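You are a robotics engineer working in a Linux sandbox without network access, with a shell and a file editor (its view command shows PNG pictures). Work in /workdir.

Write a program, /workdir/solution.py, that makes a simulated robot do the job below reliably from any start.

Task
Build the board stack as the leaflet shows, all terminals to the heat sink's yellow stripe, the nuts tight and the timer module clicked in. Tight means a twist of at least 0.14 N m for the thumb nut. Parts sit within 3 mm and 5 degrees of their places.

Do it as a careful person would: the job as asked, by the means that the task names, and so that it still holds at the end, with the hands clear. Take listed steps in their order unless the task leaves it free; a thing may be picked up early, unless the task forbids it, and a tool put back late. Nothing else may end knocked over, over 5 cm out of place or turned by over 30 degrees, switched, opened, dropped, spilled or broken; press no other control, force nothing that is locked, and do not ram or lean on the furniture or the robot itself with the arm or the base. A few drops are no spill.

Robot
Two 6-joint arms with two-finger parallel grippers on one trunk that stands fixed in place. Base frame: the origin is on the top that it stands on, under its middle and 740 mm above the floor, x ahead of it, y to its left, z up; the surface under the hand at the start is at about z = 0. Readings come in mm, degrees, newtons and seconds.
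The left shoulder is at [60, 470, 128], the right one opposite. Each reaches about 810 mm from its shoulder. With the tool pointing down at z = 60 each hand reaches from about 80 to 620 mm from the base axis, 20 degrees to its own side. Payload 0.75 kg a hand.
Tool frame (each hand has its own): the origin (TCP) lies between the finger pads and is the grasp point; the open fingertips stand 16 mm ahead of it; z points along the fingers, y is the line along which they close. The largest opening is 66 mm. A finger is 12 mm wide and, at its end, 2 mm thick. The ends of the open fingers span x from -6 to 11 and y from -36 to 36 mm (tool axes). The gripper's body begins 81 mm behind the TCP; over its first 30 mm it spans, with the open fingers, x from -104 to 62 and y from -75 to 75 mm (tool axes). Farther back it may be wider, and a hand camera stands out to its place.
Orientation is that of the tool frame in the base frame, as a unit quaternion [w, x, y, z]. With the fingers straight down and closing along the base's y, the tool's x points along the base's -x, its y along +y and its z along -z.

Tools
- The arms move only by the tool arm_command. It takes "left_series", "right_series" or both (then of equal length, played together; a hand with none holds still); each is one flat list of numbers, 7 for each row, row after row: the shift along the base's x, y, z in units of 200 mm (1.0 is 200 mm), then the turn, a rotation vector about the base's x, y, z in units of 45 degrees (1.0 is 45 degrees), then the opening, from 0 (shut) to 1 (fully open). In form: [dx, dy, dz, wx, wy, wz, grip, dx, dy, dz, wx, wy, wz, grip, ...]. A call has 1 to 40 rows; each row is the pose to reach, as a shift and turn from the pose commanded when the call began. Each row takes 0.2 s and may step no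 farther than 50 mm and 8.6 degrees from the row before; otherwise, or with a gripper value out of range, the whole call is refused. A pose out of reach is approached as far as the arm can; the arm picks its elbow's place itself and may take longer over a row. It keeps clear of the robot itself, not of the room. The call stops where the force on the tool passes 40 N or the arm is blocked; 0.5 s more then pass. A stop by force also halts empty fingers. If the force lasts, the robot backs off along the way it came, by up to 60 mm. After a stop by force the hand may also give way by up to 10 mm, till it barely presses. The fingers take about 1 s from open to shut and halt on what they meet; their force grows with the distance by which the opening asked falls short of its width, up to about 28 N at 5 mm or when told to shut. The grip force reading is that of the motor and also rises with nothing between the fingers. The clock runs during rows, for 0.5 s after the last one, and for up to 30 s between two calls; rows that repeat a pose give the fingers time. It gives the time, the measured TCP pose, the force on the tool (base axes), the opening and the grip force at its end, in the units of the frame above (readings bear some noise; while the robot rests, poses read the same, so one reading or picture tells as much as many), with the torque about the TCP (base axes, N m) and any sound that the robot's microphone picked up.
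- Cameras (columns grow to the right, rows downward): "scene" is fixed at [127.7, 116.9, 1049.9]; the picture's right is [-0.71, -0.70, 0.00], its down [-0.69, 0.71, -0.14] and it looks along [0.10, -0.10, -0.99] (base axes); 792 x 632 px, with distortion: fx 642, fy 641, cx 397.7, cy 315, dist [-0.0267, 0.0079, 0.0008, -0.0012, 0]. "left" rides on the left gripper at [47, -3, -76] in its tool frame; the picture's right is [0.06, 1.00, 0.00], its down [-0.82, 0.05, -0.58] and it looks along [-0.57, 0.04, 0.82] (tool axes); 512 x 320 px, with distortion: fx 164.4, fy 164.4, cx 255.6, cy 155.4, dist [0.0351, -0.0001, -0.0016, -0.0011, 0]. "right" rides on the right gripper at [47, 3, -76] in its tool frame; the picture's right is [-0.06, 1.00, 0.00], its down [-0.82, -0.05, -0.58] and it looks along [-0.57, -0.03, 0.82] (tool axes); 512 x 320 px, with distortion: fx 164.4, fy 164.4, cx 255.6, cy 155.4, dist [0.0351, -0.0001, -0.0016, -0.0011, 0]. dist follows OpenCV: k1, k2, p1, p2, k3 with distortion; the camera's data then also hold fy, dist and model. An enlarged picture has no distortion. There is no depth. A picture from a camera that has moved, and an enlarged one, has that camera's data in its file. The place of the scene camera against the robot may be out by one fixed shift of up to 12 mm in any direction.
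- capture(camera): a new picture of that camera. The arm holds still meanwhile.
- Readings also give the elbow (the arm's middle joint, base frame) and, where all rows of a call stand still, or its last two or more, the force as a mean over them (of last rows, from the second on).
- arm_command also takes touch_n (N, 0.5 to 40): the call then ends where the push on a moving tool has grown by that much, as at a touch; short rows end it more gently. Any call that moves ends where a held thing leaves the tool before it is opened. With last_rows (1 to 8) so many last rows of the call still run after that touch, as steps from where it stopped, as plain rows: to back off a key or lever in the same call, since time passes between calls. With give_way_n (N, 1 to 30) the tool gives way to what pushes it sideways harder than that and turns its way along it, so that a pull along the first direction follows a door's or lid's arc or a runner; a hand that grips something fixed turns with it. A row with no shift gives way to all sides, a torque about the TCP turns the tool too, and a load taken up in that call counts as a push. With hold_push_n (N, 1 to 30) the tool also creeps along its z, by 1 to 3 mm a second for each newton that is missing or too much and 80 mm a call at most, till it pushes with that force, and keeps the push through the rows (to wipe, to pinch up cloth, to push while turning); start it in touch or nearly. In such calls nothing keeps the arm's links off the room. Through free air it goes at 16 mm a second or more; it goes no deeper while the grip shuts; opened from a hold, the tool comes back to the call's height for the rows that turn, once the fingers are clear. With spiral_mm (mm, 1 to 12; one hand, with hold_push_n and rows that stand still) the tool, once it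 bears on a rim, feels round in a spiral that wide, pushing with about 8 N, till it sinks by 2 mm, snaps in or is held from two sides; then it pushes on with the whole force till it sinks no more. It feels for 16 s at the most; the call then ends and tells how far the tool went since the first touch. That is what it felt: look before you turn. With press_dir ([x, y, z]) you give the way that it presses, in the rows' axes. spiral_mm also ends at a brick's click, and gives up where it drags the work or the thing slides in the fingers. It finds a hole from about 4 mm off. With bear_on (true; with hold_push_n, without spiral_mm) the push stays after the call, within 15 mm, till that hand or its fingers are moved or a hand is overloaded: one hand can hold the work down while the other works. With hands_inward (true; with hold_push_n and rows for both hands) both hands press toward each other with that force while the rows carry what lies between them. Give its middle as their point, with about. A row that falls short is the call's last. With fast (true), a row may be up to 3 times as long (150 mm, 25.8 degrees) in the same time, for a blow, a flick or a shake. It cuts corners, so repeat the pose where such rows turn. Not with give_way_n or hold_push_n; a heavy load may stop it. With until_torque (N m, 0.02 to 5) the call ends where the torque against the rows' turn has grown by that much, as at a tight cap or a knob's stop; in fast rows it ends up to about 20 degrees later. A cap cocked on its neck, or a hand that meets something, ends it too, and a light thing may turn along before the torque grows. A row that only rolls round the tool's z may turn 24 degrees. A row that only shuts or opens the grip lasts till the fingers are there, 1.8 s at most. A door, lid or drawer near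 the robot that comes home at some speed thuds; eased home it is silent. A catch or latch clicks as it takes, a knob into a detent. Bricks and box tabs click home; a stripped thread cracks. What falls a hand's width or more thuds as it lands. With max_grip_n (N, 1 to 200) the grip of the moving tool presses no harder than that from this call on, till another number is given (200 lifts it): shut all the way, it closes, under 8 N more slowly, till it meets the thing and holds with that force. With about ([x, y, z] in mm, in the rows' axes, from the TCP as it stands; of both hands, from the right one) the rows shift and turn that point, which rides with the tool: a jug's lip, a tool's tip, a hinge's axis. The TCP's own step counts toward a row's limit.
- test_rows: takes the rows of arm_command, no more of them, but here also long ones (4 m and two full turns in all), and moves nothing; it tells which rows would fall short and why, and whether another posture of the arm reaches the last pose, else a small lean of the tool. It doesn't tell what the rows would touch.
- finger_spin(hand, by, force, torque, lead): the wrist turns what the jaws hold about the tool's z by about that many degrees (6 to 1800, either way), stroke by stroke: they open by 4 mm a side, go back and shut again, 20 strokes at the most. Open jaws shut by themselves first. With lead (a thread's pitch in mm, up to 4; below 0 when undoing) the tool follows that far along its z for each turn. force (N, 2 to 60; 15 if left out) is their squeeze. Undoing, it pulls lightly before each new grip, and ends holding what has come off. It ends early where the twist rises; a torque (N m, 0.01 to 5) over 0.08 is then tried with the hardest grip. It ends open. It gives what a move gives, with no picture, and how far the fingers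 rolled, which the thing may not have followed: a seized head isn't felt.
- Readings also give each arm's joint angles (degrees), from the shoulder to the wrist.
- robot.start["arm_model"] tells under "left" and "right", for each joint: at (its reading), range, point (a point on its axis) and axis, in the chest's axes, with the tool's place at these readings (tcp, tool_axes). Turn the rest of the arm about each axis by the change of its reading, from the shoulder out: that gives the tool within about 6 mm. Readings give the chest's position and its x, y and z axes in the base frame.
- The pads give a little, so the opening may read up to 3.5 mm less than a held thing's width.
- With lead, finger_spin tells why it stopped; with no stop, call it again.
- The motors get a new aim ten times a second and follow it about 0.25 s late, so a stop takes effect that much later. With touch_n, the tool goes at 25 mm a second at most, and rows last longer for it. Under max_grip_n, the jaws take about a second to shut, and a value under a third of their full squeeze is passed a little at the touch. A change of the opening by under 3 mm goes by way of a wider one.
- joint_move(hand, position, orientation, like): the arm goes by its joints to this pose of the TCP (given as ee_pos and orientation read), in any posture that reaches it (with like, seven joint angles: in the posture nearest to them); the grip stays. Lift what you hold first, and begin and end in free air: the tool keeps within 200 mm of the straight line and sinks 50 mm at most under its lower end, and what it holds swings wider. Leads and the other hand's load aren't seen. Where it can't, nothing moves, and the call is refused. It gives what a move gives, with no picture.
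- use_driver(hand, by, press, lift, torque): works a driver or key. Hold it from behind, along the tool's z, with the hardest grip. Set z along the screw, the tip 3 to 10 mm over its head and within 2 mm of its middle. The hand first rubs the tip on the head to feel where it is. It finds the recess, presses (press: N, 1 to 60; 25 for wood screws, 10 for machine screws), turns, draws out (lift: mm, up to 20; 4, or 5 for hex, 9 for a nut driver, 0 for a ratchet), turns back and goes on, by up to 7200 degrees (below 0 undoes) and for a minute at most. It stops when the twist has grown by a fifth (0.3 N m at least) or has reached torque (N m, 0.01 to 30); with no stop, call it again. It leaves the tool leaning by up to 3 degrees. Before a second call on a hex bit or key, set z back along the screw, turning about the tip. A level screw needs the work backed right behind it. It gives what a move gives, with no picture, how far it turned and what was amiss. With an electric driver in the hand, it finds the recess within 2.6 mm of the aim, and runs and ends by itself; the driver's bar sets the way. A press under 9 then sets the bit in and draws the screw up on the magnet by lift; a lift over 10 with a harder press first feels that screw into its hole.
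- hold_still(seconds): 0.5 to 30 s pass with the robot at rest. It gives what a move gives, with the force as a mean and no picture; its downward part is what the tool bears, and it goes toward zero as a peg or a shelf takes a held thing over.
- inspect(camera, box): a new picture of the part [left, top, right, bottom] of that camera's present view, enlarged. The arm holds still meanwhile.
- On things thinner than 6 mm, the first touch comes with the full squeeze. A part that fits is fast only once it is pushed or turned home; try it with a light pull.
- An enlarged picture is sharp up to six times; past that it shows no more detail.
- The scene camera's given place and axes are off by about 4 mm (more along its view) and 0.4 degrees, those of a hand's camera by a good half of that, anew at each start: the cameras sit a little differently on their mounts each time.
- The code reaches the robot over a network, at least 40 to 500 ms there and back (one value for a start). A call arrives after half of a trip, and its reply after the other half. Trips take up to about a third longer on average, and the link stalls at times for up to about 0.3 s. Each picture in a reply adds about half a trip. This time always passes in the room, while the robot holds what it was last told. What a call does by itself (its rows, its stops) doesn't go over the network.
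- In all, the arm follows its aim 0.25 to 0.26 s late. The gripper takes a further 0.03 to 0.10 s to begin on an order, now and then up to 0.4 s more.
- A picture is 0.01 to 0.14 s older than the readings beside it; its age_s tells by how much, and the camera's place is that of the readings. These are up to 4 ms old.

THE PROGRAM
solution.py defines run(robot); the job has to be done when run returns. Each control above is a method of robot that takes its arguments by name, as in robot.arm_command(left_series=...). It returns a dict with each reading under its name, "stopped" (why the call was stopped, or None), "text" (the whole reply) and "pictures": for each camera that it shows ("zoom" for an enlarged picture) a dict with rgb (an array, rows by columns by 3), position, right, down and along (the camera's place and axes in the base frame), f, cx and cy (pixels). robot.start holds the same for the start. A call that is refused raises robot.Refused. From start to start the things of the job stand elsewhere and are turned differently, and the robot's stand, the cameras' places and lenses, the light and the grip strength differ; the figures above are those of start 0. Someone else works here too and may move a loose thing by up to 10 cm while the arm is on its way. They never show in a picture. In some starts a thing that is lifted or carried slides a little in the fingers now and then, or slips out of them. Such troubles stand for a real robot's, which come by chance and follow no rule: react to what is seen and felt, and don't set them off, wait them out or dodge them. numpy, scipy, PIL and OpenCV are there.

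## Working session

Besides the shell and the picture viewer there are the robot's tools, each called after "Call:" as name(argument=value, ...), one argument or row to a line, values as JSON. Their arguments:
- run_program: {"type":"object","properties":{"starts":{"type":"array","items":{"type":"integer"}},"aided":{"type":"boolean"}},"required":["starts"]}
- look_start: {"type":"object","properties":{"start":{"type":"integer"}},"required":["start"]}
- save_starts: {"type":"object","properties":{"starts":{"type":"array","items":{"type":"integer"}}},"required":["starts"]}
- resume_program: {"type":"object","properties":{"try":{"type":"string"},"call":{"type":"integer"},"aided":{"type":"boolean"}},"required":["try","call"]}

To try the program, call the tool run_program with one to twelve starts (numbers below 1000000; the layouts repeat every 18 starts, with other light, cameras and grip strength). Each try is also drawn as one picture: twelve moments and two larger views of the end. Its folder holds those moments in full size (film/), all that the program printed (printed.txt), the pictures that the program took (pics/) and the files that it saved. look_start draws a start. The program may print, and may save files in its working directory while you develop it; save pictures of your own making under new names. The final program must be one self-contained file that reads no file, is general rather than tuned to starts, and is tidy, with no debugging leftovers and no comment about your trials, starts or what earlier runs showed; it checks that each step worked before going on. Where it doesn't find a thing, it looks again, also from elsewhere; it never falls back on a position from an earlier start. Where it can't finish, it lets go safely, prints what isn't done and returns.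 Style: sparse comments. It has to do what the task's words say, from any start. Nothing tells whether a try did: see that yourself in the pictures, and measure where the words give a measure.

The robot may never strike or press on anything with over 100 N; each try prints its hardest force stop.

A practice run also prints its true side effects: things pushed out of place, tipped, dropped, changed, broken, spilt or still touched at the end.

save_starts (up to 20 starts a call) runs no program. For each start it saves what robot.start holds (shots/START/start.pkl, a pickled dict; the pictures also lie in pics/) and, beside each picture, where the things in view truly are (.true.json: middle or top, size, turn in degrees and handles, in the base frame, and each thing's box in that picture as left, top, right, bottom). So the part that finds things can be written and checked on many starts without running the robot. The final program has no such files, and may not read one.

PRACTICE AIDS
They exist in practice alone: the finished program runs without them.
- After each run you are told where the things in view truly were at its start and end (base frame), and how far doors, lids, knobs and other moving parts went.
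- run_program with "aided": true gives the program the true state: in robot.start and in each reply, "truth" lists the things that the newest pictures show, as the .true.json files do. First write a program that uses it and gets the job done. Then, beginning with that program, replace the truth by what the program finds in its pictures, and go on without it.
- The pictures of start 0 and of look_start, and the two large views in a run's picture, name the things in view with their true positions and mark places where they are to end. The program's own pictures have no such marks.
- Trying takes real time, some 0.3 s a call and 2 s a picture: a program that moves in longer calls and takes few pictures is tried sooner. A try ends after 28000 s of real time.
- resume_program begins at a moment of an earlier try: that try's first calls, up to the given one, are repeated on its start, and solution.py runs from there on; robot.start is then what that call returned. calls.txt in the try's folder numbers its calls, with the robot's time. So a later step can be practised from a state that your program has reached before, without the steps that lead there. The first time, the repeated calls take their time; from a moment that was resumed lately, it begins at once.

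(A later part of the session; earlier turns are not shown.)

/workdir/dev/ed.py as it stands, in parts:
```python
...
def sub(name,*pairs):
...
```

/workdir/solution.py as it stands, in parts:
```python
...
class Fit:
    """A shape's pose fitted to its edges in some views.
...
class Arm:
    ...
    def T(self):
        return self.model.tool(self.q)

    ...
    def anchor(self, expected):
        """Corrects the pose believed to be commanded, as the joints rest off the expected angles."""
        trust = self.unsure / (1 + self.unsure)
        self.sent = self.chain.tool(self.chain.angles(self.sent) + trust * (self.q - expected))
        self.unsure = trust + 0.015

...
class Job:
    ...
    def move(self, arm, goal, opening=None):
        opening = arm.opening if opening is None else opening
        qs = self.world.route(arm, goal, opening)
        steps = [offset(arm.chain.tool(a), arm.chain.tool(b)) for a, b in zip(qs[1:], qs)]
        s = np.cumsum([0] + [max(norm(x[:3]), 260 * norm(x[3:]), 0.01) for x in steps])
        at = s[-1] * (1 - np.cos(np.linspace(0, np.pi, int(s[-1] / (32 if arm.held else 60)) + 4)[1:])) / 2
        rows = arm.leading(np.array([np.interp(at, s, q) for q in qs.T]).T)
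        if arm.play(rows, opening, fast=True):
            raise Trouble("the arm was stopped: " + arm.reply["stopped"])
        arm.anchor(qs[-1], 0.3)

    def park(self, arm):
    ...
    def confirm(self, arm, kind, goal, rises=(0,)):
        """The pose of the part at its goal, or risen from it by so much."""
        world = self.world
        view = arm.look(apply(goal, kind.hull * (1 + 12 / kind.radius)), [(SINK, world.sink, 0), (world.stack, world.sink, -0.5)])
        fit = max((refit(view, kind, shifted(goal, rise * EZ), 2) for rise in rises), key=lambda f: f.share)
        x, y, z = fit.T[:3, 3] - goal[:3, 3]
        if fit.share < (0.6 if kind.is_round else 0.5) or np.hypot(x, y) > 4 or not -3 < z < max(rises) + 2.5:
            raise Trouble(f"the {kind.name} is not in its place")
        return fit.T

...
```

```bash
cd /workdir; cat build.sh; for f in dev/hooks.py dev/exp1.py dev/mkresume.py dev/digest.py dev/ed.py dev/tools.py dev/show.py; do echo "#### $f"; cat $f; done; ls runs | tail -30; nproc; free -g
```

```text
#!/bin/bash
cd /workdir; cat src/[0-8]*.py "$@" > solution.py; python3 -m py_compile solution.py
#### dev/hooks.py

# ================================================================ DEV ONLY
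import pickle, time, os
np.set_printoptions(precision=2, suppress=True, linewidth=220)
LOG = []
CLOCK = [0.0]
LINES = []
def say(*a):
    LINES.append(f"{CLOCK[0]:6.1f} c{len(LOG)-1} " + " ".join(f"{x:.2f}" if isinstance(x, float) else str(x) for x in a))
def deg(x): return np.r_[x[:3], np.degrees(x[3:])]
class Spy:
    def __init__(s, robot):
        s.robot, s.start, s.Refused = robot, robot.start, robot.Refused
        LOG.append(('start', {}, robot.start))
    def __getattr__(s, name):
        def call(**k):
            r = getattr(s.robot, name)(**k)
            LOG.append((name, k, r))
            if 't' in r: CLOCK[0] = r['t']
            if r.get('stopped'): say('STOPPED', name, r['stopped'])
            for l in r['text'].split('\n'):
                if l.startswith(('sound', 'heard')): say('SOUND', l)
            return r
        return call
VIEWS = []
def wrap_method(cls, name, after):
    if not hasattr(cls, name): return
    old = getattr(cls, name)
    def new(self, *a, **k):
        r = old(self, *a, **k)
        after(self, r, *a, **k)
        return r
    setattr(cls, name, new)
def _looked(arm, view, *a, **k):
    view.call = len(LOG) - 1
    VIEWS.append(dict(call=view.call, hand=arm.hand, T=view.T, tool=arm.T, gap=arm.gap, table=arm.table, held=arm.held and (arm.held.kind.name, arm.held.T.copy()), q=arm.q))
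wrap_method(Arm, 'look', _looked)
wrap_method(Calibration, 'learn', lambda m, r, q, fit, sink: say('sink', fit.share, fit.count, 'off', deg(offset(fit.T, sink)), 'res', deg(offset(m.sightings[-1][1], m.tool(q)))))
wrap_method(Arm, 'find_fingers', lambda a, r: say('fingers', a.hand, r, a.mount[:3, 3] - a.stated_mount[:3, 3]))
wrap_method(Arm, 'settle', lambda a, r, goal, *x, **k: say('  settle', deg(offset(a.T, goal)).round(1), 'elbow', int(np.degrees(a.q[2]))))
wrap_method(Arm, 'glide', lambda a, r, goal, *x, **k: say('  glide', deg(offset(a.T, goal)).round(1), 'F', a.reply[a.hand + '_ft_force'], 'gap', a.gap))
wrap_method(Job, 'move', lambda j, r, arm, goal, *x, **k: say('  move', arm.hand, goal[:3, 3].round(), deg(offset(arm.T, goal))))
def finish(job):
    state = dict(arms=[(a.model.x, a.model.sightings, a.mount, a.table) for a in job.arms], sink=job.world and job.world.sink, leaflet=job.world and job.world.leaflet)
    pickle.dump((LOG, VIEWS, state), open('log.pkl', 'wb'))
    open('say.txt', 'w').write('\n'.join(LINES) + '\n')
def tr(r):
    return ' '.join(f"{t['name'][:3]}{t['centre']}t{t.get('tilt')}" for t in r.get('truth', []))
def near_truth(p):
    for n, k, r in LOG[::-1][:3]:
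        th = r.get('truth') or []
        if th:
            t = min(th, key=lambda t: norm(np.array(t['centre']) - p))
            return f"TRUTH {t['name']} {t['centre']} yaw {t['yaw']} tilt {t.get('tilt')}"
    return ''
def P(T): return f"{T[:3, 3].round(1)} yaw {heading(T[:3, 0]):.1f} tilt {angle(T[:3, 2], EZ):.1f}"
FITS = []
LASTFIT = []
def shares():
    s = ' '.join(LASTFIT); LASTFIT.clear(); return s
_refit, _fit_part = refit, fit_part
def refit(view, kind, T, *a, **k):
    f = _refit(view, kind, T, *a, **k)
    FITS.append((getattr(view, 'call', 0), kind.name, f.T, f.share))
    LASTFIT.append(f'{f.share:.2f}/{f.count}')
    return f
def fit_part(c, kind, T, *a, **k):
    f = _fit_part(c, kind, T, *a, **k)
    FITS.append((getattr(c.view, 'call', 0), kind.name, f.T if f else T, f.share if f else 0))
    say('  fit_part', kind.name, *((f.share, f.count, P(f.T)) if f else ('NONE', P(T))), near_truth(T[:3, 3]))
    return f
wrap_method(Job, 'plan', lambda j, m, part, *a: say('  plan', part.kind.name, part.p.round(), m.arm.hand, float(m.cost), 'stopover' * m.stopover, 'leans', int(angle(m.pick[:3, 2], -EZ)), int(angle(m.put[:3, 2], -EZ)), m.put[:3, 3].round()))
wrap_method(Arm, 'grip', lambda a, r, g, *x, **k: say('  grip', float(g), '->', a.gap, a.reply[a.hand + '_gripper_force']))
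wrap_method(Job, 'prepare', lambda j, r: say('PREPARED', P(j.world.sink), 'leaflet', P(j.world.leaflet), *[f'{p.kind.name[:3]}{p.p[:2].round()}' for p in j.world.parts]))
wrap_method(World, 'take_in', lambda w, r, c: say('  saw', *[f'{p.kind.name[:3]}{p.p[:2].round()}' for p in r]))
wrap_method(Job, 'scene_view', lambda j, r: say('SCENE'))
wrap_method(Job, 'pinpoint', lambda j, r, arm, kind, goal: say('  pinpoint', deg(offset(r, goal))))
wrap_method(Job, 'check_hold', lambda j, r, arm: say('  held', arm.held.p, 'tilt', angle(arm.held.T[:3, 2], -EZ), shares()))
wrap_method(Job, 'confirm', lambda j, r, arm, kind, goal, *a: say('  confirmed', deg(offset(r, goal)), shares()))
wrap_method(Job, 'examine', lambda j, r, arm, part, *a: say('  examined', P(part.T), shares(), near_truth(part.p)))
wrap_method(Arm, 'roll', lambda a, r, plan, **k: len(plan) > 5 and say('  roll', a.T[:3, 3], 'Tz', a.reply[a.hand + '_ft_torque'][2], 'gap', a.gap, near_truth(a.T[:3, 3] - 10 * EZ)))
_twist = Job.twist
def twist(arm, *a):
    n = len(LOG); r = _twist(arm, *a)
    say('  twist', float(r), [x[2][arm.hand + '_ft_torque'][2] for x in LOG[n:]], LOG[-2][2][arm.hand + '_gripper_force'], LOG[-2][2][arm.hand + '_finger_gap'])
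    return r
Job.twist = staticmethod(twist)
_recover = Job.recover
def recover(self, trouble, *a, **k):
    say('TROUBLE', repr(trouble), shares())
    return _recover(self, trouble, *a, **k)
Job.recover = recover
KINDS = {k.name: k for k in (TAN, GREEN, BLUE, SPACER, NUT, TIMER)}
SNAPS = {}
def snapshot(job):
    w = job.world
    return pickle.dumps(dict(arms=[(a.model.x, a.model.sightings, a.mount, a.stated_mount, a.table, a.sent, a.opening, {k: v for k, v in a.lens.items() if k != 'rgb'}, a.chain.__dict__) for a in job.arms], sink=w.sink, leaflet=w.leaflet, bare=np.packbits(w.bare),
        parts=[(p.kind.name, p.T, p.fitted) for p in w.parts], busy=job.busy and job.busy.hand))
_install = Job.install
def install(self, kind, at):
    n = list(steps()).index((kind, at))
    SNAPS[n] = (len(LOG) - 1, snapshot(self))
    say('STEP', n, kind.name, at)
    _install(self, kind, at)
    say('DONE', n, kind.name)
Job.install = install
def finish(job):
    state = dict(arms=[(a.model.x, a.model.sightings, a.mount, a.table) for a in job.arms], sink=job.world and job.world.sink, leaflet=job.world and job.world.leaflet, fits=FITS, snaps=SNAPS)
    pickle.dump((LOG, VIEWS, state), open('log.pkl', 'wb'))
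    open('say.txt', 'w').write('\n'.join(LINES) + '\n')
#### dev/exp1.py
def run(robot):
    import traceback
    resumed = 'restore' in globals()
    job = restore(Spy(robot)) if resumed else Job(Spy(robot))
    todo = list(steps())[STEP if resumed else 0:][:globals().get('COUNT', 16)]
    try:
        try:
            if not resumed: job.prepare()
            while todo:
                job.install(*todo[0])
                del todo[0]
                if CLOCK[0] > 1800: raise Lost('dev time limit')
        except (Trouble, Lost) as e:
            say('FAILED', repr(e)); print('FAILED', repr(e), len(todo))
        job.withdraw(not todo)
    except Exception as e:
        say(traceback.format_exc()[-1200:])
        print(repr(e))
    finally:
        finish(job)
#### dev/mkresume.py
import sys,pickle,base64
run,step=sys.argv[1],int(sys.argv[2])
LOG,V,st=pickle.load(open(f'/workdir/runs/{run}/log.pkl','rb'))
call,snap=st['snaps'][step]
print('resume at call',call+st.get('base',0))
open('/workdir/tmp/snap.py','w').write(f'''
import base64
SNAP, STEP = pickle.loads(base64.b64decode({base64.b64encode(snap)!r})), {step}
def restore(robot):
    job = Job.__new__(Job)
    job.robot, job.arms = robot, []
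    for hand, (x, sightings, mount, stated, table, sent, opening, lens, chain) in zip(HANDS, SNAP['arms']):
        a = Arm.__new__(Arm)
        a.robot, a.hand, a.chain = robot, hand, Chain.__new__(Chain)
        a.chain.__dict__.update(chain)
        a.model = Calibration(a.chain)
        a.model.x, a.model.sightings = x, sightings
        a.model.stand, a.model.tip = a.model.ends(x)
        a.mount, a.stated_mount, a.table, a.sent, a.opening, a.held, a.slack = mount, stated, table, sent, opening, None, 0.75 * a.FRICTION
        a.lens = dict(lens, rgb=np.zeros((320, 512, 3), np.uint8))
        a.sounds = []; a.note(robot.start)
        if {run < '012'}: a.sent = a.command(a.chain.angles(a.sent) + np.radians([0, -0.5, 0.5, 0, 0, 0]))
        job.arms.append(a)
    w = job.world = World(SNAP['sink'], [a.chain.shoulder for a in job.arms])
    w.leaflet, w.bare = SNAP['leaflet'], np.unpackbits(SNAP['bare'])[:len(TABLE)].astype(bool)
    for name, T, fitted in SNAP['parts']:
        p = Part(KINDS[name], T); p.fitted = fitted; w.parts.append(p)
    for kind, at in list(steps())[:STEP]:
        w.stack.include(kind.shape, at)
    job.planner = Planner(w, job.arms)
    job.busy = SNAP['busy'] and job.arms[HANDS.index(SNAP['busy'])]
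    job.clicked = False
    return job
''')
#### dev/digest.py
import sys,glob,re
for d in sorted(glob.glob(f'/workdir/runs/{sys.argv[1]}_*')):
    L=open(d+'/say.txt').read().split('\n')
    print('==',d.split('/')[-1],'done',sum('DONE' in l for l in L),'t',[l for l in L if l.strip()][-1][:7],'twists',[l.split('twist ')[1][:4] for l in L if ' twist ' in l])
    step=''
    for l in L:
        if ' STEP ' in l: step=l.split('STEP ')[1].split()[0]
        if re.search('TROUBLE|FAILED|STOPPED|SOUND|Error',l) and 'sank and bears' not in l and 'snap' not in l: print('  s'+step,l.replace('; the commanded pose is now the measured one','').replace('arm_command stopped ','')[:150])
#### dev/ed.py
import glob
def sub(name,*pairs):
    p=glob.glob(f'/workdir/src/{name}*')[0] if '/' not in name else '/workdir/'+name;s=open(p).read()
    for a,b in zip(pairs[::2],pairs[1::2]):
        if isinstance(a,tuple):
            i=s.index(a[0]);j=s.index(a[1],i) if a[1] else len(s);s=s[:i]+b+s[j:]
        else:
            assert a in s,(name,a);s=s.replace(a,b)
    open(p,'w').write(s)
#### dev/tools.py
import sys,glob,pickle,os
sys.path[:0]=['/workdir','/workdir/dev']
for _f in sorted(glob.glob('/workdir/src/[0-8]*.py')): exec(compile(open(_f).read(),_f,'exec'))
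from mont import mont
from plot import panel,grid
np.set_printoptions(precision=2,suppress=True,linewidth=200)
def draw(view,items,up=1,text=''):
    im=cv2.resize(view.rgb,None,fx=up,fy=up,interpolation=cv2.INTER_CUBIC)
    for shape,T in items:
        _,X,uv,n,t=view.outline(shape,T)
        if not len(X): continue
        m,s=view.find_edges(uv,n,t,2.5)
        for p,mm,ss in zip(uv,m,s):
            cv2.circle(im,tuple(int(v) for v in np.round(((p+.5)*up-.5)*16)),16,(0,255,0) if ss>0.035 and abs(mm)<1 else (255,0,0),-1,cv2.LINE_AA,4)
    cv2.putText(im,text,(3,16),0,0.55,(255,255,0),1,cv2.LINE_AA)
    return im
def bundle(views,Ts,build,par,free,iters=5,reach=(6,4,3,2.5,2.5)):
    """fit shape dims and one pose per view (or per group of views)"""
    par=dict(par);Ts=list(Ts)
    for it in range(iters):
        sh=build(par); shd=[build({**par,k:par[k]+0.01}) for k in free]
        n=len(free); A=np.eye(n)*0.01;b=np.zeros(n);back=[];res=[]
        for v,T in zip(views,Ts):
            idx,X,uv,nr,t=v.outline(sh,T); w0=reach[min(it,len(reach)-1)]
            m,s=v.find_edges(uv,nr,t,w0); P=apply(inv(v.T),X)
            g=np.c_[nr,-(nr*P[:,:2]).sum(1)/P[:,2]]*v.f/P[:,2:]@v.T[:3,:3].T
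            J=np.c_[g,np.cross(X-T[:3,3],g)]; eye=apply(inv(T),v.T[:3,3])
            D=np.array([((apply(T,d.samples(eye)[idx,:3])-X)*g).sum(1)/0.01 for d in shd]).T
            w=s/(s+.08)/(1+(m/(0.45*w0))**2)**2
            H=np.linalg.inv(J.T@(w[:,None]*J)+1e-3*np.eye(6)); C=J.T@(w[:,None]*D); e=J.T@(w*m)
            A+=D.T@(w[:,None]*D)-C.T@H@C; b+=D.T@(w*m)-C.T@H@e; back.append((H,C,e)); res.append(m[s>0.035])
        d=np.linalg.solve(A,b)
        for k,x in zip(free,d): par[k]+=x
        Ts=[nudged(T,H@(e-C@d)) for T,(H,C,e) in zip(Ts,back)]
    sd=np.sqrt(np.diag(np.linalg.inv(A)))
    print('median px',round(np.median(np.abs(np.concatenate(res))),3),', '.join(f'{k}={par[k]:.2f}({s:.2f})' for k,s in zip(free,sd)))
    return par,Ts
def load(d):
    LOG,VIEWS,state=pickle.load(open(f'/workdir/runs/{d}/log.pkl','rb'))
    V={}
    for m in VIEWS:
        v=View(LOG[m['call']][2]['pictures']['zoom'],m['T']);v.m=m;V[m['call']]=v
        v.blockers=[(fingers_shape(m['gap']),m['tool'],0.3)]
    return LOG,V,state
#### dev/show.py
import sys; sys.path.insert(0,'/workdir/dev')
from tools import *
KINDS = {k.name: k for k in (TAN, GREEN, BLUE, SPACER, NUT, TIMER)}
ims=[];scale=float(sys.argv[1]);cols=int(sys.argv[2])
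for a in sys.argv[3:]:
    if '_' in a: LOG,V,st=load(a);continue
    k=int(a.rstrip('r'));F=[f for f in st['fits'] if f[0]==k];F=[max(F,key=lambda f:f[3])] if F and a[-1]!='r' else []
    if k in V: ims.append(draw(V[k],[(KINDS[f[1]].shape,f[2]) for f in F],1,f'{k} '+' '.join(f'{f[3]:.2f}' for f in F)))
    else: ims.append(list(LOG[k][2]['pictures'].values())[0]['rgb'])
mont(ims,'/workdir/tmp/a.png',cols,scale)
007_start0
007_start1
007_start14
007_start3
007_start5
007_start8
008_start1
009_start1
010_start1
011_start0
011_start1
011_start7
012_start1
013_start1
014_start1
015_start1
016_start1
017_start1
018_start0
018_start10
018_start11
018_start13
018_start14
018_start2
018_start3
018_start4
018_start5
018_start6
018_start8
018_start9
2
               total        used        free      shared  buff/cache   available
Mem:               3           0           3           0           0           3
Swap:              0           0           0
```

```bash
cd /workdir; cat > dev/lint.py <<'EOF'
import ast,sys,builtins,symtable
src=open(sys.argv[1] if len(sys.argv)>1 else '/workdir/solution.py').read();tree=ast.parse(src)
defs={}
for n in ast.walk(tree):
    if isinstance(n,ast.ClassDef):
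        for m in n.body:
            if isinstance(m,ast.FunctionDef):
                st=any(getattr(d,'id','')=='staticmethod' for d in m.decorator_list)
                defs.setdefault(n.name if m.name=='__init__' else '.'+m.name,[]).append((m,0 if st else 1))
for n in tree.body:
    if isinstance(n,ast.FunctionDef): defs.setdefault(n.name,[]).append((n,0))
def ok(c,f,skip):
    a=f.args;names=[x.arg for x in a.args][skip:];need=len(names)-len(a.defaults)
    if any(isinstance(x,ast.Starred) for x in c.args): return True
    if len(c.args)>len(names) and not a.vararg: return False
    kws=[k.arg for k in c.keywords if k.arg]
    if not a.kwarg and any(k not in names for k in kws): return False
    return all(n in kws for n in names[len(c.args):need])
for c in ast.walk(tree):
    if isinstance(c,ast.Call):
        name='.'+c.func.attr if isinstance(c.func,ast.Attribute) else getattr(c.func,'id',None)
        if isinstance(c.func,ast.Attribute) and getattr(c.func.value,'id','') in('np','cv2'): continue
        if name in defs and not any(ok(c,*d) for d in defs[name]): print('ARGS',c.lineno,ast.unparse(c)[:100])
top=symtable.symtable(src,'x','exec');G={s.get_name() for s in top.get_symbols() if s.is_assigned() or s.is_imported() or s.is_namespace()}|set(dir(builtins));used=set()
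def walk(t):
    for s in t.get_symbols():
        if s.is_referenced() and (s.is_global() or t is top):
            used.add(s.get_name())
            if s.get_name() not in G: print('UNDEF',t.get_name(),s.get_name())
    for c in t.get_children(): walk(c)
walk(top)
print('unused globals',sorted(G-used-set(dir(builtins))))
stored={n.attr for n in ast.walk(tree) if isinstance(n,ast.Attribute) and isinstance(n.ctx,ast.Store)}|{k[1:] for k in defs if k[0]=='.'}
loaded={n.attr for n in ast.walk(tree) if isinstance(n,ast.Attribute) and isinstance(n.ctx,ast.Load)}
print('unused attrs',sorted(stored-loaded))
cls={t.id for n in ast.walk(tree) if isinstance(n,ast.ClassDef) for a in n.body if isinstance(a,ast.Assign) for t in a.targets if isinstance(t,ast.Name)}
own={n.attr for n in ast.walk(tree) if isinstance(n,ast.Attribute) and getattr(n.value,'id',getattr(n.value,'attr','')) in('self','arm','world','part','kind','move','view','fit','colours','job','planner','model','chain','held')}
print('unknown attrs',sorted(own-stored-cls))
for f in ast.walk(tree):
    if isinstance(f,ast.FunctionDef):
        st={n.id for n in ast.walk(f) if isinstance(n,ast.Name) and isinstance(n.ctx,ast.Store)}|{a.arg for a in f.args.args}
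        ld={n.id for n in ast.walk(f) if isinstance(n,ast.Name) and isinstance(n.ctx,ast.Load)}
        if st-ld-{'_','self'}: print('unused locals',f.name,st-ld-{'_','self'})
print('long lines',sum(len(l)>120 for l in src.split('\n')))
EOF
python3 - <<'EOF'
import sys; sys.path.insert(0,'/workdir/dev')
from ed import sub
sub('60','''        arm.anchor(qs[-1], 0.3)
''','',
'''        x, y, z = fit.T[:3, 3] - goal[:3, 3]
''','''        if len(rises) > 1:
            fit = Fit([view], kind.shape, fit.T, (12, 12, 12, 2, 2, 4), 0.7)
        x, y, z = fit.T[:3, 3] - goal[:3, 3]
''')
sub('dev/mkresume.py',"a.sounds = []; a.note","a.sounds = []; a.unsure = 0.2; a.note")
EOF
./build.sh; python3 dev/lint.py; ./build.sh dev/hooks.py dev/exp1.py; grep -n "settle(" src/*.py
```

```text
unused globals ['OTHER', 'run', 'wrap']
unused attrs ['error']
unknown attrs []
long lines 18
src/45_arm.py:145:    def settle(self, goal, miss=lambda: 0, tries=4):
src/45_arm.py:162:            self.settle(goal, lambda: self.miss(goal, within))
src/45_arm.py:167:        self.settle(goal, lambda: self.miss(goal, (4, within, 10), rot(EZ * self.q[0])))
src/60_job.py:205:        arm.settle(shifted(move.pick, 25 * way))
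src/60_job.py:338:        arm.settle(shifted(work, 20 * EZ))
src/60_job.py:340:        arm.settle(work)
```

Call:
run_program(
  starts=[0,2,3,4,5,6,8,9],
  aided=true,
)

```text
start 0: the program ran to its end; ended at 456 s after 285 calls; force stops 6, the hardest at 48 N; side effects: none; picture: runs/019_start0/film.png
truly, at the start (base frame, mm): stacking board middle [469.0, 210.0, 9.0], turned 67.0 degrees; stacking board middle [200.0, 294.0, 18.0], turned -139.0 degrees; stacking board middle [341.0, 395.0, 23.0], turned -82.0 degrees; spacer middle [476.0, 83.0, 12.0], turned 100.0 degrees; spacer middle [402.0, -106.0, 18.0], turned -164.0 degrees; spacer middle [448.0, -39.0, 12.0], turned 73.0 degrees; spacer middle [412.0, -40.0, 12.0], turned -56.0 degrees; spacer middle [235.0, 135.0, 12.0], turned -120.0 degrees; spacer middle [297.0, -331.0, 12.0], turned 4.0 degrees; spacer middle [480.0, -120.0, 12.0], turned -28.0 degrees; spacer middle [465.0, 37.0, 12.0], turned -177.0 degrees; thumb nut middle [260.0, -68.0, 7.0], turned 131.0 degrees; thumb nut middle [223.0, -265.0, 7.0], turned 155.0 degrees; thumb nut middle [319.0, -278.0, 7.0], turned -76.0 degrees; thumb nut middle [256.0, 86.0, 7.0], turned 101.0 degrees; timer module middle [255.0, 181.0, 14.0], turned 4.0 degrees
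truly, at the end (base frame, mm): stacking board middle [358.0, 91.0, 41.0], turned -89.0 degrees; stacking board middle [200.0, 294.0, 18.0], turned -139.0 degrees; stacking board middle [341.0, 395.0, 23.0], turned -82.0 degrees; spacer middle [495.0, 175.0, 12.0], turned 113.0 degrees; spacer middle [402.0, -106.0, 18.0], turned -164.0 degrees; spacer middle [448.0, -39.0, 12.0], turned 73.0 degrees; spacer middle [430.0, 21.0, 6.0], turned -113.0 degrees; spacer middle [424.0, -17.0, 6.0], turned -40.0 degrees; spacer middle [379.0, 154.0, 46.0], turned 62.0 degrees; spacer middle [480.0, -120.0, 12.0], turned -28.0 degrees; spacer middle [465.0, 38.0, 12.0], turned -173.0 degrees; thumb nut middle [260.0, -68.0, 7.0], turned 131.0 degrees; thumb nut middle [223.0, -265.0, 7.0], turned 155.0 degrees; thumb nut middle [319.0, -278.0, 7.0], turned -76.0 degrees; thumb nut middle [256.0, 86.0, 7.0], turned 101.0 degrees; timer module middle [255.0, 181.0, 14.0], turned 4.0 degrees
FAILED Trouble('the spacer would not go on') 15

start 2: the program ran to its end; ended at 667 s after 392 calls; force stops 0; side effects: none; picture: runs/019_start2/film.png
truly, at the start (base frame, mm): stacking board middle [140.0, 253.0, 18.0], turned 15.0 degrees; stacking board middle [172.0, 89.0, 9.0], turned -179.0 degrees; stacking board middle [325.0, 349.0, 18.0], turned -37.0 degrees; spacer middle [447.0, -83.0, 12.0], turned 163.0 degrees; spacer middle [216.0, -215.0, 12.0], turned -119.0 degrees; spacer middle [258.0, -234.0, 12.0], turned 130.0 degrees; spacer middle [422.0, -225.0, 18.0], turned 23.0 degrees; spacer middle [242.0, -165.0, 12.0], turned -156.0 degrees; spacer middle [456.0, -379.0, 6.0], turned -11.0 degrees; spacer middle [500.0, -244.0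, 6.0], turned 86.0 degrees; spacer middle [446.0, -24.0, 12.0], turned -158.0 degrees; thumb nut middle [444.0, 15.0, 7.0], turned -139.0 degrees; thumb nut middle [344.0, 132.0, 7.0], turned 75.0 degrees; thumb nut middle [308.0, -420.0, 7.0], turned -3.0 degrees; thumb nut middle [270.0, -73.0, 7.0], turned 61.0 degrees; timer module middle [116.0, -220.0, 14.0], turned -11.0 degrees
truly, at the end (base frame, mm): stacking board middle [360.0, -11.0, 41.0], turned -90.0 degrees; stacking board middle [172.0, 89.0, 9.0], turned -179.0 degrees; stacking board middle [325.0, 349.0, 18.0], turned -37.0 degrees; spacer middle [448.0, -81.0, 12.0], turned 145.0 degrees; spacer middle [217.0, -214.0, 12.0], turned -113.0 degrees; spacer middle [259.0, -234.0, 12.0], turned 141.0 degrees; spacer middle [381.0, 53.0, 46.0], turned -22.0 degrees; spacer middle [381.0, -73.0, 46.0], turned -161.0 degrees; spacer middle [337.0, 53.0, 46.0], turned -5.0 degrees; spacer middle [500.0, -244.0, 6.0], turned 86.0 degrees; spacer middle [446.0, -24.0, 12.0], turned -158.0 degrees; thumb nut middle [444.0, 15.0, 7.0], turned -139.0 degrees; thumb nut middle [344.0, 132.0, 7.0], turned 75.0 degrees; thumb nut middle [308.0, -420.0, 7.0], turned -3.0 degrees; thumb nut middle [270.0, -73.0, 7.0], turned 61.0 degrees; timer module middle [116.0, -220.0, 14.0], turned -11.0 degrees
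FAILED Trouble('the spacer would not go on') 13

start 3: the program ran to its end; ended at 390 s after 262 calls; force stops 0; side effects: none; picture: runs/019_start3/film.png
truly, at the start (base frame, mm): stacking board middle [242.0, 296.0, 21.0], turned -161.0 degrees; stacking board middle [21.0, 256.0, 18.0], turned 169.0 degrees; stacking board middle [35.0, 126.0, 9.0], turned -9.0 degrees; spacer middle [106.0, 45.0, 12.0], turned -77.0 degrees; spacer middle [272.0, -306.0, 18.0], turned -128.0 degrees; spacer middle [-75.0, -162.0, 12.0], turned -9.0 degrees; spacer middle [330.0, -408.0, 12.0], turned 95.0 degrees; spacer middle [472.0, -217.0, 12.0], turned -177.0 degrees; spacer middle [319.0, -47.0, 12.0], turned -15.0 degrees; spacer middle [419.0, -284.0, 12.0], turned 180.0 degrees; spacer middle [371.0, -324.0, 12.0], turned -176.0 degrees; thumb nut middle [17.0, -201.0, 7.0], turned -57.0 degrees; thumb nut middle [345.0, -164.0, 7.0], turned -106.0 degrees; thumb nut middle [234.0, -153.0, 7.0], turned 92.0 degrees; thumb nut middle [131.0, -128.0, 7.0], turned -123.0 degrees; timer module middle [313.0, 16.0, 14.0], turned 121.0 degrees
truly, at the end (base frame, mm): stacking board middle [209.0, -11.0, 41.0], turned -90.0 degrees; stacking board middle [21.0, 256.0, 18.0], turned 169.0 degrees; stacking board middle [35.0, 126.0, 9.0], turned -9.0 degrees; spacer middle [231.0, 52.0, 46.0], turned -61.0 degrees; spacer middle [272.0, -306.0, 18.0], turned -128.0 degrees; spacer middle [-76.0, -164.0, 12.0], turned 7.0 degrees; spacer middle [330.0, -409.0, 12.0], turned 81.0 degrees; spacer middle [470.0, -217.0, 12.0], turned -158.0 degrees; spacer middle [318.0, -49.0, 12.0], turned -24.0 degrees; spacer middle [419.0, -284.0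, 12.0], turned 180.0 degrees; spacer middle [371.0, -324.0, 12.0], turned -176.0 degrees; thumb nut middle [17.0, -201.0, 7.0], turned -57.0 degrees; thumb nut middle [345.0, -164.0, 7.0], turned -106.0 degrees; thumb nut middle [234.0, -153.0, 7.0], turned 92.0 degrees; thumb nut middle [131.0, -128.0, 7.0], turned -123.0 degrees; timer module middle [313.0, 16.0, 14.0], turned 121.0 degrees
FAILED Trouble('the spacer does not sit right in the fingers') 15

start 4: the program ran to its end; ended at 25 s after 17 calls; force stops 0; side effects: none; picture: runs/019_start4/film.png
truly, at the start (base frame, mm): stacking board middle [276.0, 309.0, 17.0], turned -104.0 degrees; stacking board middle [4.0, 173.0, 20.0], turned 59.0 degrees; stacking board middle [130.0, 248.0, 23.0], turned -86.0 degrees; spacer middle [54.0, -125.0, 12.0], turned 175.0 degrees; spacer middle [196.0, -370.0, 12.0], turned -148.0 degrees; spacer middle [135.0, -195.0, 12.0], turned 28.0 degrees; spacer middle [291.0, -52.0, 12.0], turned 27.0 degrees; spacer middle [206.0, -422.0, 12.0], turned -4.0 degrees; spacer middle [74.0, -70.0, 12.0], turned 6.0 degrees; spacer middle [94.0, 5.0, 12.0], turned 41.0 degrees; spacer middle [134.0, 68.0, 12.0], turned 42.0 degrees; thumb nut middle [199.0, 163.0, 7.0], turned -164.0 degrees; thumb nut middle [93.0, -123.0, 7.0], turned 53.0 degrees; thumb nut middle [228.0, -249.0, 13.0], turned -133.0 degrees; thumb nut middle [432.0, -245.0, 7.0], turned 105.0 degrees; timer module middle [67.0, -334.0, 14.0], turned -111.0 degrees
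truly, at the end (base frame, mm): stacking board middle [276.0, 309.0, 17.0], turned -104.0 degrees; stacking board middle [4.0, 173.0, 20.0], turned 59.0 degrees; stacking board middle [130.0, 248.0, 23.0], turned -86.0 degrees; spacer middle [54.0, -125.0, 12.0], turned 175.0 degrees; spacer middle [196.0, -370.0, 12.0], turned -148.0 degrees; spacer middle [135.0, -195.0, 12.0], turned 28.0 degrees; spacer middle [291.0, -52.0, 12.0], turned 27.0 degrees; spacer middle [206.0, -422.0, 12.0], turned -4.0 degrees; spacer middle [74.0, -70.0, 12.0], turned 6.0 degrees; spacer middle [94.0, 5.0, 12.0], turned 41.0 degrees; spacer middle [134.0, 68.0, 12.0], turned 42.0 degrees; thumb nut middle [199.0, 163.0, 7.0], turned -164.0 degrees; thumb nut middle [93.0, -123.0, 7.0], turned 53.0 degrees; thumb nut middle [228.0, -249.0, 13.0], turned -133.0 degrees; thumb nut middle [432.0, -245.0, 7.0], turned 105.0 degrees; timer module middle [67.0, -334.0, 14.0], turned -111.0 degrees
FAILED Trouble('the heat sink was not made out from the hand') 16

start 5: the program ran to its end; ended at 572 s after 312 calls; force stops 9, the hardest at 48 N; side effects: none; picture: runs/019_start5/film.png
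truly, at the start (base frame, mm): stacking board middle [382.0, 298.0, 19.0], turned 4.0 degrees; stacking board middle [82.0, 279.0, 18.0], turned 174.0 degrees; stacking board middle [252.0, 265.0, 23.0], turned -104.0 degrees; spacer middle [147.0, -358.0, 12.0], turned -112.0 degrees; spacer middle [269.0, -103.0, 6.0], turned 1.0 degrees; spacer middle [413.0, -72.0, 12.0], turned -35.0 degrees; spacer middle [113.0, -142.0, 12.0], turned -137.0 degrees; spacer middle [393.0, 11.0, 12.0], turned -5.0 degrees; spacer middle [402.0, 163.0, 12.0], turned 164.0 degrees; spacer middle [420.0, 109.0, 12.0], turned 104.0 degrees; spacer middle [272.0, -175.0, 18.0], turned -130.0 degrees; thumb nut middle [462.0, -224.0, 7.0], turned 121.0 degrees; thumb nut middle [198.0, -164.0, 7.0], turned 109.0 degrees; thumb nut middle [180.0, -241.0, 7.0], turned -38.0 degrees; thumb nut middle [187.0, -89.0, 7.0], turned -28.0 degrees; timer module middle [341.0, -340.0, 14.0], turned 118.0 degrees
truly, at the end (base frame, mm): stacking board middle [307.0, 41.0, 41.0], turned -90.0 degrees; stacking board middle [82.0, 279.0, 18.0], turned 174.0 degrees; stacking board middle [252.0, 265.0, 23.0], turned -104.0 degrees; spacer middle [147.0, -358.0, 12.0], turned -112.0 degrees; spacer middle [269.0, -103.0, 6.0], turned 1.0 degrees; spacer middle [413.0, -72.0, 12.0], turned -35.0 degrees; spacer middle [113.0, -149.0, 36.0], turned -159.0 degrees; spacer middle [392.0, 12.0, 12.0], turned -8.0 degrees; spacer middle [399.0, 163.0, 12.0], turned 172.0 degrees; spacer middle [113.0, -149.0, 12.0], turned 112.0 degrees; spacer middle [272.0, -175.0, 18.0], turned -130.0 degrees; thumb nut middle [462.0, -224.0, 7.0], turned 121.0 degrees; thumb nut middle [198.0, -164.0,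 7.0], turned 109.0 degrees; thumb nut middle [180.0, -241.0, 7.0], turned -38.0 degrees; thumb nut middle [187.0, -89.0, 7.0], turned -28.0 degrees; timer module middle [341.0, -340.0, 14.0], turned 118.0 degrees
FAILED Trouble('the spacer does not sit right in the fingers') 15

start 6: the program ran to its end; ended at 453 s after 259 calls; force stops 2, the hardest at 52 N; side effects: none; picture: runs/019_start6/film.png
truly, at the start (base frame, mm): stacking board middle [404.0, 259.0, 19.0], turned -122.0 degrees; stacking board middle [239.0, 334.0, 18.0], turned 64.0 degrees; stacking board middle [314.0, 487.0, 18.0], turned 135.0 degrees; spacer middle [272.0, -15.0, 12.0], turned -68.0 degrees; spacer middle [418.0, -253.0, 18.0], turned 178.0 degrees; spacer middle [456.0, 18.0, 12.0], turned -1.0 degrees; spacer middle [309.0, -173.0, 18.0], turned 156.0 degrees; spacer middle [533.0, -134.0, 12.0], turned 151.0 degrees; spacer middle [207.0, -153.0, 12.0], turned 141.0 degrees; spacer middle [211.0, 91.0, 12.0], turned 62.0 degrees; spacer middle [180.0, -111.0, 12.0], turned 111.0 degrees; thumb nut middle [211.0, -275.0, 7.0], turned -37.0 degrees; thumb nut middle [255.0, -234.0, 7.0], turned 64.0 degrees; thumb nut middle [459.0, 55.0, 7.0], turned -155.0 degrees; thumb nut middle [463.0, -299.0, 7.0], turned -178.0 degrees; timer module middle [399.0, -292.0, 14.0], turned -105.0 degrees
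truly, at the end (base frame, mm): stacking board middle [358.0, 89.0, 41.0], turned -90.0 degrees; stacking board middle [239.0, 334.0, 18.0], turned 64.0 degrees; stacking board middle [314.0, 487.0, 18.0], turned 135.0 degrees; spacer middle [369.0, 123.0, 61.0], turned 6.0 degrees; spacer middle [418.0, -253.0, 18.0], turned 178.0 degrees; spacer middle [456.0, 15.0, 12.0], turned 7.0 degrees; spacer middle [307.0, -172.0, 18.0], turned 173.0 degrees; spacer middle [207.0, -153.0, 12.0], turned 141.0 degrees; spacer middle [180.0, -111.0, 12.0], turned 111.0 degrees; thumb nut middle [211.0, -275.0, 7.0], turned -37.0 degrees; thumb nut middle [255.0, -234.0, 7.0], turned 64.0 degrees; thumb nut middle [459.0, 55.0, 7.0], turned -155.0 degrees; thumb nut middle [463.0, -299.0, 7.0], turned -178.0 degrees; timer module middle [399.0, -292.0, 14.0], turned -105.0 degrees; board rest middle [346.0, 385.0, 7.0], turned -110.0 degrees; peg plate middle [361.0, -160.0, 7.0], turned -90.0 degrees
FAILED Trouble('the spacer would not go on') 15

start 8: the program ran to its end; ended at 561 s after 296 calls; force stops 0; side effects: none; picture: runs/019_start8/film.png
truly, at the start (base frame, mm): stacking board middle [430.0, 252.0, 16.0], turned 30.0 degrees; stacking board middle [155.0, 310.0, 21.0], turned 109.0 degrees; stacking board middle [263.0, 260.0, 23.0], turned -92.0 degrees; spacer middle [452.0, -55.0, 12.0], turned -155.0 degrees; spacer middle [229.0, 50.0, 12.0], turned -25.0 degrees; spacer middle [249.0, -385.0, 18.0], turned -38.0 degrees; spacer middle [92.0, -107.0, 12.0], turned -175.0 degrees; spacer middle [320.0, -403.0, 18.0], turned -135.0 degrees; spacer middle [197.0, -18.0, 12.0], turned 111.0 degrees; spacer middle [213.0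, -213.0, 12.0], turned -65.0 degrees; spacer middle [428.0, -23.0, 12.0], turned -158.0 degrees; thumb nut middle [184.0, -76.0, 7.0], turned 106.0 degrees; thumb nut middle [432.0, -99.0, 7.0], turned 95.0 degrees; thumb nut middle [281.0, -183.0, 7.0], turned -16.0 degrees; thumb nut middle [163.0, -372.0, 7.0], turned -6.0 degrees; timer module middle [205.0, -440.0, 14.0], turned 127.0 degrees
truly, at the end (base frame, mm): stacking board middle [309.0, -59.0, 41.0], turned -90.0 degrees; stacking board middle [155.0, 310.0, 21.0], turned 109.0 degrees; stacking board middle [263.0, 260.0, 23.0], turned -92.0 degrees; spacer middle [452.0, -55.0, 12.0], turned -155.0 degrees; spacer middle [229.0, 50.0, 12.0], turned -22.0 degrees; spacer middle [249.0, -385.0, 18.0], turned -38.0 degrees; spacer middle [90.0, -108.0, 12.0], turned -157.0 degrees; spacer middle [319.0, -404.0, 18.0], turned -127.0 degrees; spacer middle [197.0, -19.0, 12.0], turned 127.0 degrees; spacer middle [331.0, 3.0, 46.0], turned -45.0 degrees; spacer middle [428.0, -23.0, 12.0], turned -158.0 degrees; thumb nut middle [184.0, -76.0, 7.0], turned 106.0 degrees; thumb nut middle [432.0, -99.0, 7.0], turned 95.0 degrees; thumb nut middle [281.0, -183.0, 7.0], turned -16.0 degrees; thumb nut middle [163.0, -372.0, 7.0], turned -6.0 degrees; timer module middle [205.0, -440.0, 14.0], turned 127.0 degrees
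FAILED Trouble('the spacer would not go on') 15

start 9: the program ran to its end; ended at 500 s after 341 calls; force stops 1, the hardest at 52 N; side effects: none; picture: runs/019_start9/film.png
truly, at the start (base frame, mm): stacking board middle [448.0, 313.0, 16.0], turned -100.0 degrees; stacking board middle [124.0, 309.0, 17.0], turned -177.0 degrees; stacking board middle [277.0, 287.0, 23.0], turned 77.0 degrees; spacer middle [385.0, 102.0, 6.0], turned -180.0 degrees; spacer middle [218.0, 17.0, 12.0], turned -160.0 degrees; spacer middle [487.0, -327.0, 12.0], turned -136.0 degrees; spacer middle [469.0, -140.0, 12.0], turned 29.0 degrees; spacer middle [175.0, -227.0, 12.0], turned 30.0 degrees; spacer middle [239.0, -34.0, 12.0], turned -100.0 degrees; spacer middle [477.0, -32.0, 12.0], turned 90.0 degrees; spacer middle [399.0, -135.0, 12.0], turned 161.0 degrees; thumb nut middle [231.0, -388.0, 7.0], turned -118.0 degrees; thumb nut middle [497.0, -95.0, 7.0], turned -135.0 degrees; thumb nut middle [430.0, 4.0, 7.0], turned -150.0 degrees; thumb nut middle [172.0, -181.0, 7.0], turned -13.0 degrees; timer module middle [169.0, 25.0, 14.0], turned 175.0 degrees
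truly, at the end (base frame, mm): stacking board middle [357.0, -10.0, 41.0], turned -90.0 degrees; stacking board middle [124.0, 309.0, 17.0], turned -177.0 degrees; stacking board middle [277.0, 287.0, 23.0], turned 77.0 degrees; spacer middle [384.0, 102.0, 6.0], turned 180.0 degrees; spacer middle [380.0, 52.0, 46.0], turned -149.0 degrees; spacer middle [487.0, -328.0, 12.0], turned -142.0 degrees; spacer middle [469.0, -140.0, 12.0], turned 29.0 degrees; spacer middle [175.0, -227.0, 12.0], turned 18.0 degrees; spacer middle [239.0, -35.0, 12.0], turned -94.0 degrees; spacer middle [477.0, -32.0, 12.0], turned 90.0 degrees; spacer middle [402.0, -137.0, 12.0], turned 161.0 degrees; thumb nut middle [231.0, -388.0, 7.0], turned -118.0 degrees; thumb nut middle [497.0, -95.0, 7.0], turned -135.0 degrees; thumb nut middle [430.0, 4.0, 7.0], turned -150.0 degrees; thumb nut middle [172.0, -181.0, 7.0], turned -13.0 degrees; timer module middle [169.0, 25.0, 14.0], turned 175.0 degrees
FAILED Trouble('the spacer would not go on') 15
```

```bash
cd /workdir; python3 dev/digest.py 019 | cut -c1-125
```

```text
== 019_start0 done 1 t  456.1  twists []
  s1  106.2 c69 TROUBLE Slip('the spacer is not in its place') 0.94/73 0.91/71 0.92/72
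  s1  120.5 c79 TROUBLE Mistake('the spacer was not where it was expected') 0.00/0
  s1  177.1 c116 STOPPED in row 7 (left hand): the force on the tool passed its limit at 47 N (the readings are from after th
  s1  187.4 c123 STOPPED in row 7 (left hand): the force on the tool passed its limit at 48 N (the readings are from after th
  s1  190.6 c125 TROUBLE Trouble('the spacer would not go on') 
  s1  261.1 c169 TROUBLE Trouble('the spacer does not sit right in the fingers') 0.33/25 0.34/26 0.24/18 0.33/12 0.28/21 0.41
  s1  354.9 c223 TROUBLE Slip('the spacer is not in its place') 0.91/73 0.92/71 0.85/67
  s1  402.7 c253 STOPPED in row 6 (left hand): the force on the tool passed its limit at 44 N (the readings are from after th
  s1  414.1 c260 STOPPED in row 7 (left hand): the force on the tool passed its limit at 43 N (the readings are from after th
  s1  428.0 c268 STOPPED in row 7 (left hand): the force on the tool passed its limit at 42 N (the readings are from after th
  s1  439.1 c275 STOPPED in row 7 (left hand): the force on the tool passed its limit at 45 N (the readings are from after th
  s1  441.8 c277 FAILED Trouble('the spacer would not go on')
  s1  441.8 c277 TROUBLE None 
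== 019_start2 done 3 t  666.8  twists []
  s3  189.6 c113 TROUBLE Slip('the spacer is not in its place') 0.91/70 0.88/67 0.91/69
  s3  278.3 c165 TROUBLE Trouble('the spacer would not go on') 
  s3  368.5 c219 TROUBLE Trouble('the spacer would not go on') 
  s3  455.3 c269 TROUBLE Trouble('the spacer would not go on') 
  s3  549.7 c324 TROUBLE Trouble('the spacer would not go on') 
  s3  652.3 c384 FAILED Trouble('the spacer would not go on')
  s3  652.3 c384 TROUBLE None 
== 019_start3 done 1 t  390.1  twists []
  s1   72.5 c52 TROUBLE Mistake('the spacer was not where it was expected') 
  s1   98.6 c73 TROUBLE Slip('the spacer is not in its place') 0.90/69 0.91/70 0.83/65
  s1  168.3 c121 TROUBLE Trouble('the spacer would not go on') 
  s1  254.5 c177 TROUBLE Trouble('the spacer would not go on') 
  s1  340.1 c232 TROUBLE Trouble('the spacer would not go on') 
  s1  374.7 c254 FAILED Trouble('the spacer does not sit right in the fingers')
  s1  374.7 c254 TROUBLE None 0.50/24 0.43/16 0.37/17 0.47/27 0.30/13 0.52/37 0.33/13 0.44/19 0.35/8 0.33/13
== 019_start4 done 0 t   24.6  twists []
  s   20.3 c14 FAILED Trouble('the heat sink was not made out from the hand')
  s   20.3 c14 TROUBLE None 
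== 019_start5 done 1 t  572.0  twists []
  s1  119.9 c69 TROUBLE Slip('the spacer is not in its place') 0.94/73 0.97/75 0.91/71
  s1  173.8 c99 STOPPED in row 6 (left hand): the force on the tool passed its limit at 44 N (the readings are from after the
  s1  185.8 c106 STOPPED in row 7 (left hand): the force on the tool passed its limit at 43 N (the readings are from after th
  s1  200.8 c114 STOPPED in row 7 (left hand): the force on the tool passed its limit at 43 N (the readings are from after th
  s1  212.2 c121 TROUBLE Trouble('the spacer would not go on') 
  s1  276.7 c156 STOPPED in row 7 (left hand): the force on the tool passed its limit at 44 N (the readings are from after th
  s1  288.8 c163 STOPPED in row 7 (left hand): the force on the tool passed its limit at 44 N (the readings are from after th
  s1  301.0 c170 STOPPED in row 7 (left hand): the force on the tool passed its limit at 42 N (the readings are from after th
  s1  312.4 c177 TROUBLE Trouble('the spacer would not go on') 
  s1  385.5 c218 STOPPED in row 7 (left hand): the force on the tool passed its limit at 43 N (the readings are from after th
  s1  410.3 c232 STOPPED in row 7 (left hand): the force on the tool passed its limit at 43 N (the readings are from after th
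  s1  413.4 c234 TROUBLE Trouble('the spacer would not go on') 
  s1  438.3 c246 TROUBLE Mistake('the spacer was not where it was expected') 
  s1  496.8 c275 STOPPED in row 7 (left hand): the force on the tool passed its limit at 48 N (the readings are from after th
  s1  543.9 c301 FAILED Trouble('the spacer does not sit right in the fingers')
  s1  543.9 c301 TROUBLE None 0.47/35 0.41/19 0.46/33 0.45/34 0.41/24 0.49/27 0.53/10 0.50/24 0.54/15 0.40/23
== 019_start6 done 1 t  453.0  twists []
  s0   78.4 c43 STOPPED in row 6 (left hand): the force on the tool passed its limit at 52 N (the readings are from after the
  s1   93.3 c55 TROUBLE Mistake('the spacer was not where it was expected') 0.00/0
  s1  125.7 c76 TROUBLE Slip('the spacer is not in its place') 0.87/68 0.87/67 0.87/67
  s1  179.8 c106 STOPPED in row 7 (left hand): the force on the tool passed its limit at 45 N (the readings are from after th
  s1  229.8 c136 TROUBLE Slip('the spacer is not in its place') 0.95/72 0.92/71 0.93/71
  s1  257.6 c149 TROUBLE Trouble('the fingers did not get round the spacer') 
  s1  339.3 c196 TROUBLE Trouble('the spacer would not go on') 
  s1  358.1 c207 TROUBLE Mistake('the spacer was not where it was expected') 
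  s1  435.4 c251 FAILED Trouble('the spacer would not go on')
  s1  435.4 c251 TROUBLE None 
== 019_start8 done 1 t  561.1  twists []
  s1  178.7 c94 TROUBLE Trouble('the spacer would not go on') 
  s1  200.0 c106 TROUBLE Mistake('the spacer was not where it was expected') 
  s1  205.6 c110 TROUBLE Mistake('the spacer was not where it was expected') 
  s1  242.1 c131 TROUBLE Slip('the spacer is not in its place') 0.92/72 0.92/71 0.91/70
  s1  339.0 c179 TROUBLE Trouble('the spacer would not go on') 
  s1  448.6 c237 TROUBLE Trouble('the spacer would not go on') 
  s1  544.3 c288 FAILED Trouble('the spacer would not go on')
  s1  544.3 c288 TROUBLE None 
== 019_start9 done 1 t  500.1  twists []
  s0   57.9 c40 TROUBLE Trouble('the tan board does not sit right in the fingers') 0.27/51 0.27/51 0.25/46 0.26/49 0.21/47 0.
  s0   93.8 c61 STOPPED in row 7 (left hand): the force on the tool passed its limit at 52 N (the readings are from after the
  s1  122.7 c87 TROUBLE Slip('the spacer is not in its place') 0.88/68 0.87/67 0.86/66
  s1  152.0 c104 TROUBLE Trouble('the spacer does not sit right in the fingers') 0.46/28 0.30/19 0.43/19 0.48/32 0.34/24 0.41
  s1  243.0 c163 TROUBLE Trouble('the spacer would not go on') 
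  s1  324.3 c220 TROUBLE Trouble('the spacer would not go on') 
  s1  406.2 c276 TROUBLE Trouble('the spacer would not go on') 
  s1  486.6 c333 FAILED Trouble('the spacer would not go on')
  s1  486.6 c333 TROUBLE None 
```

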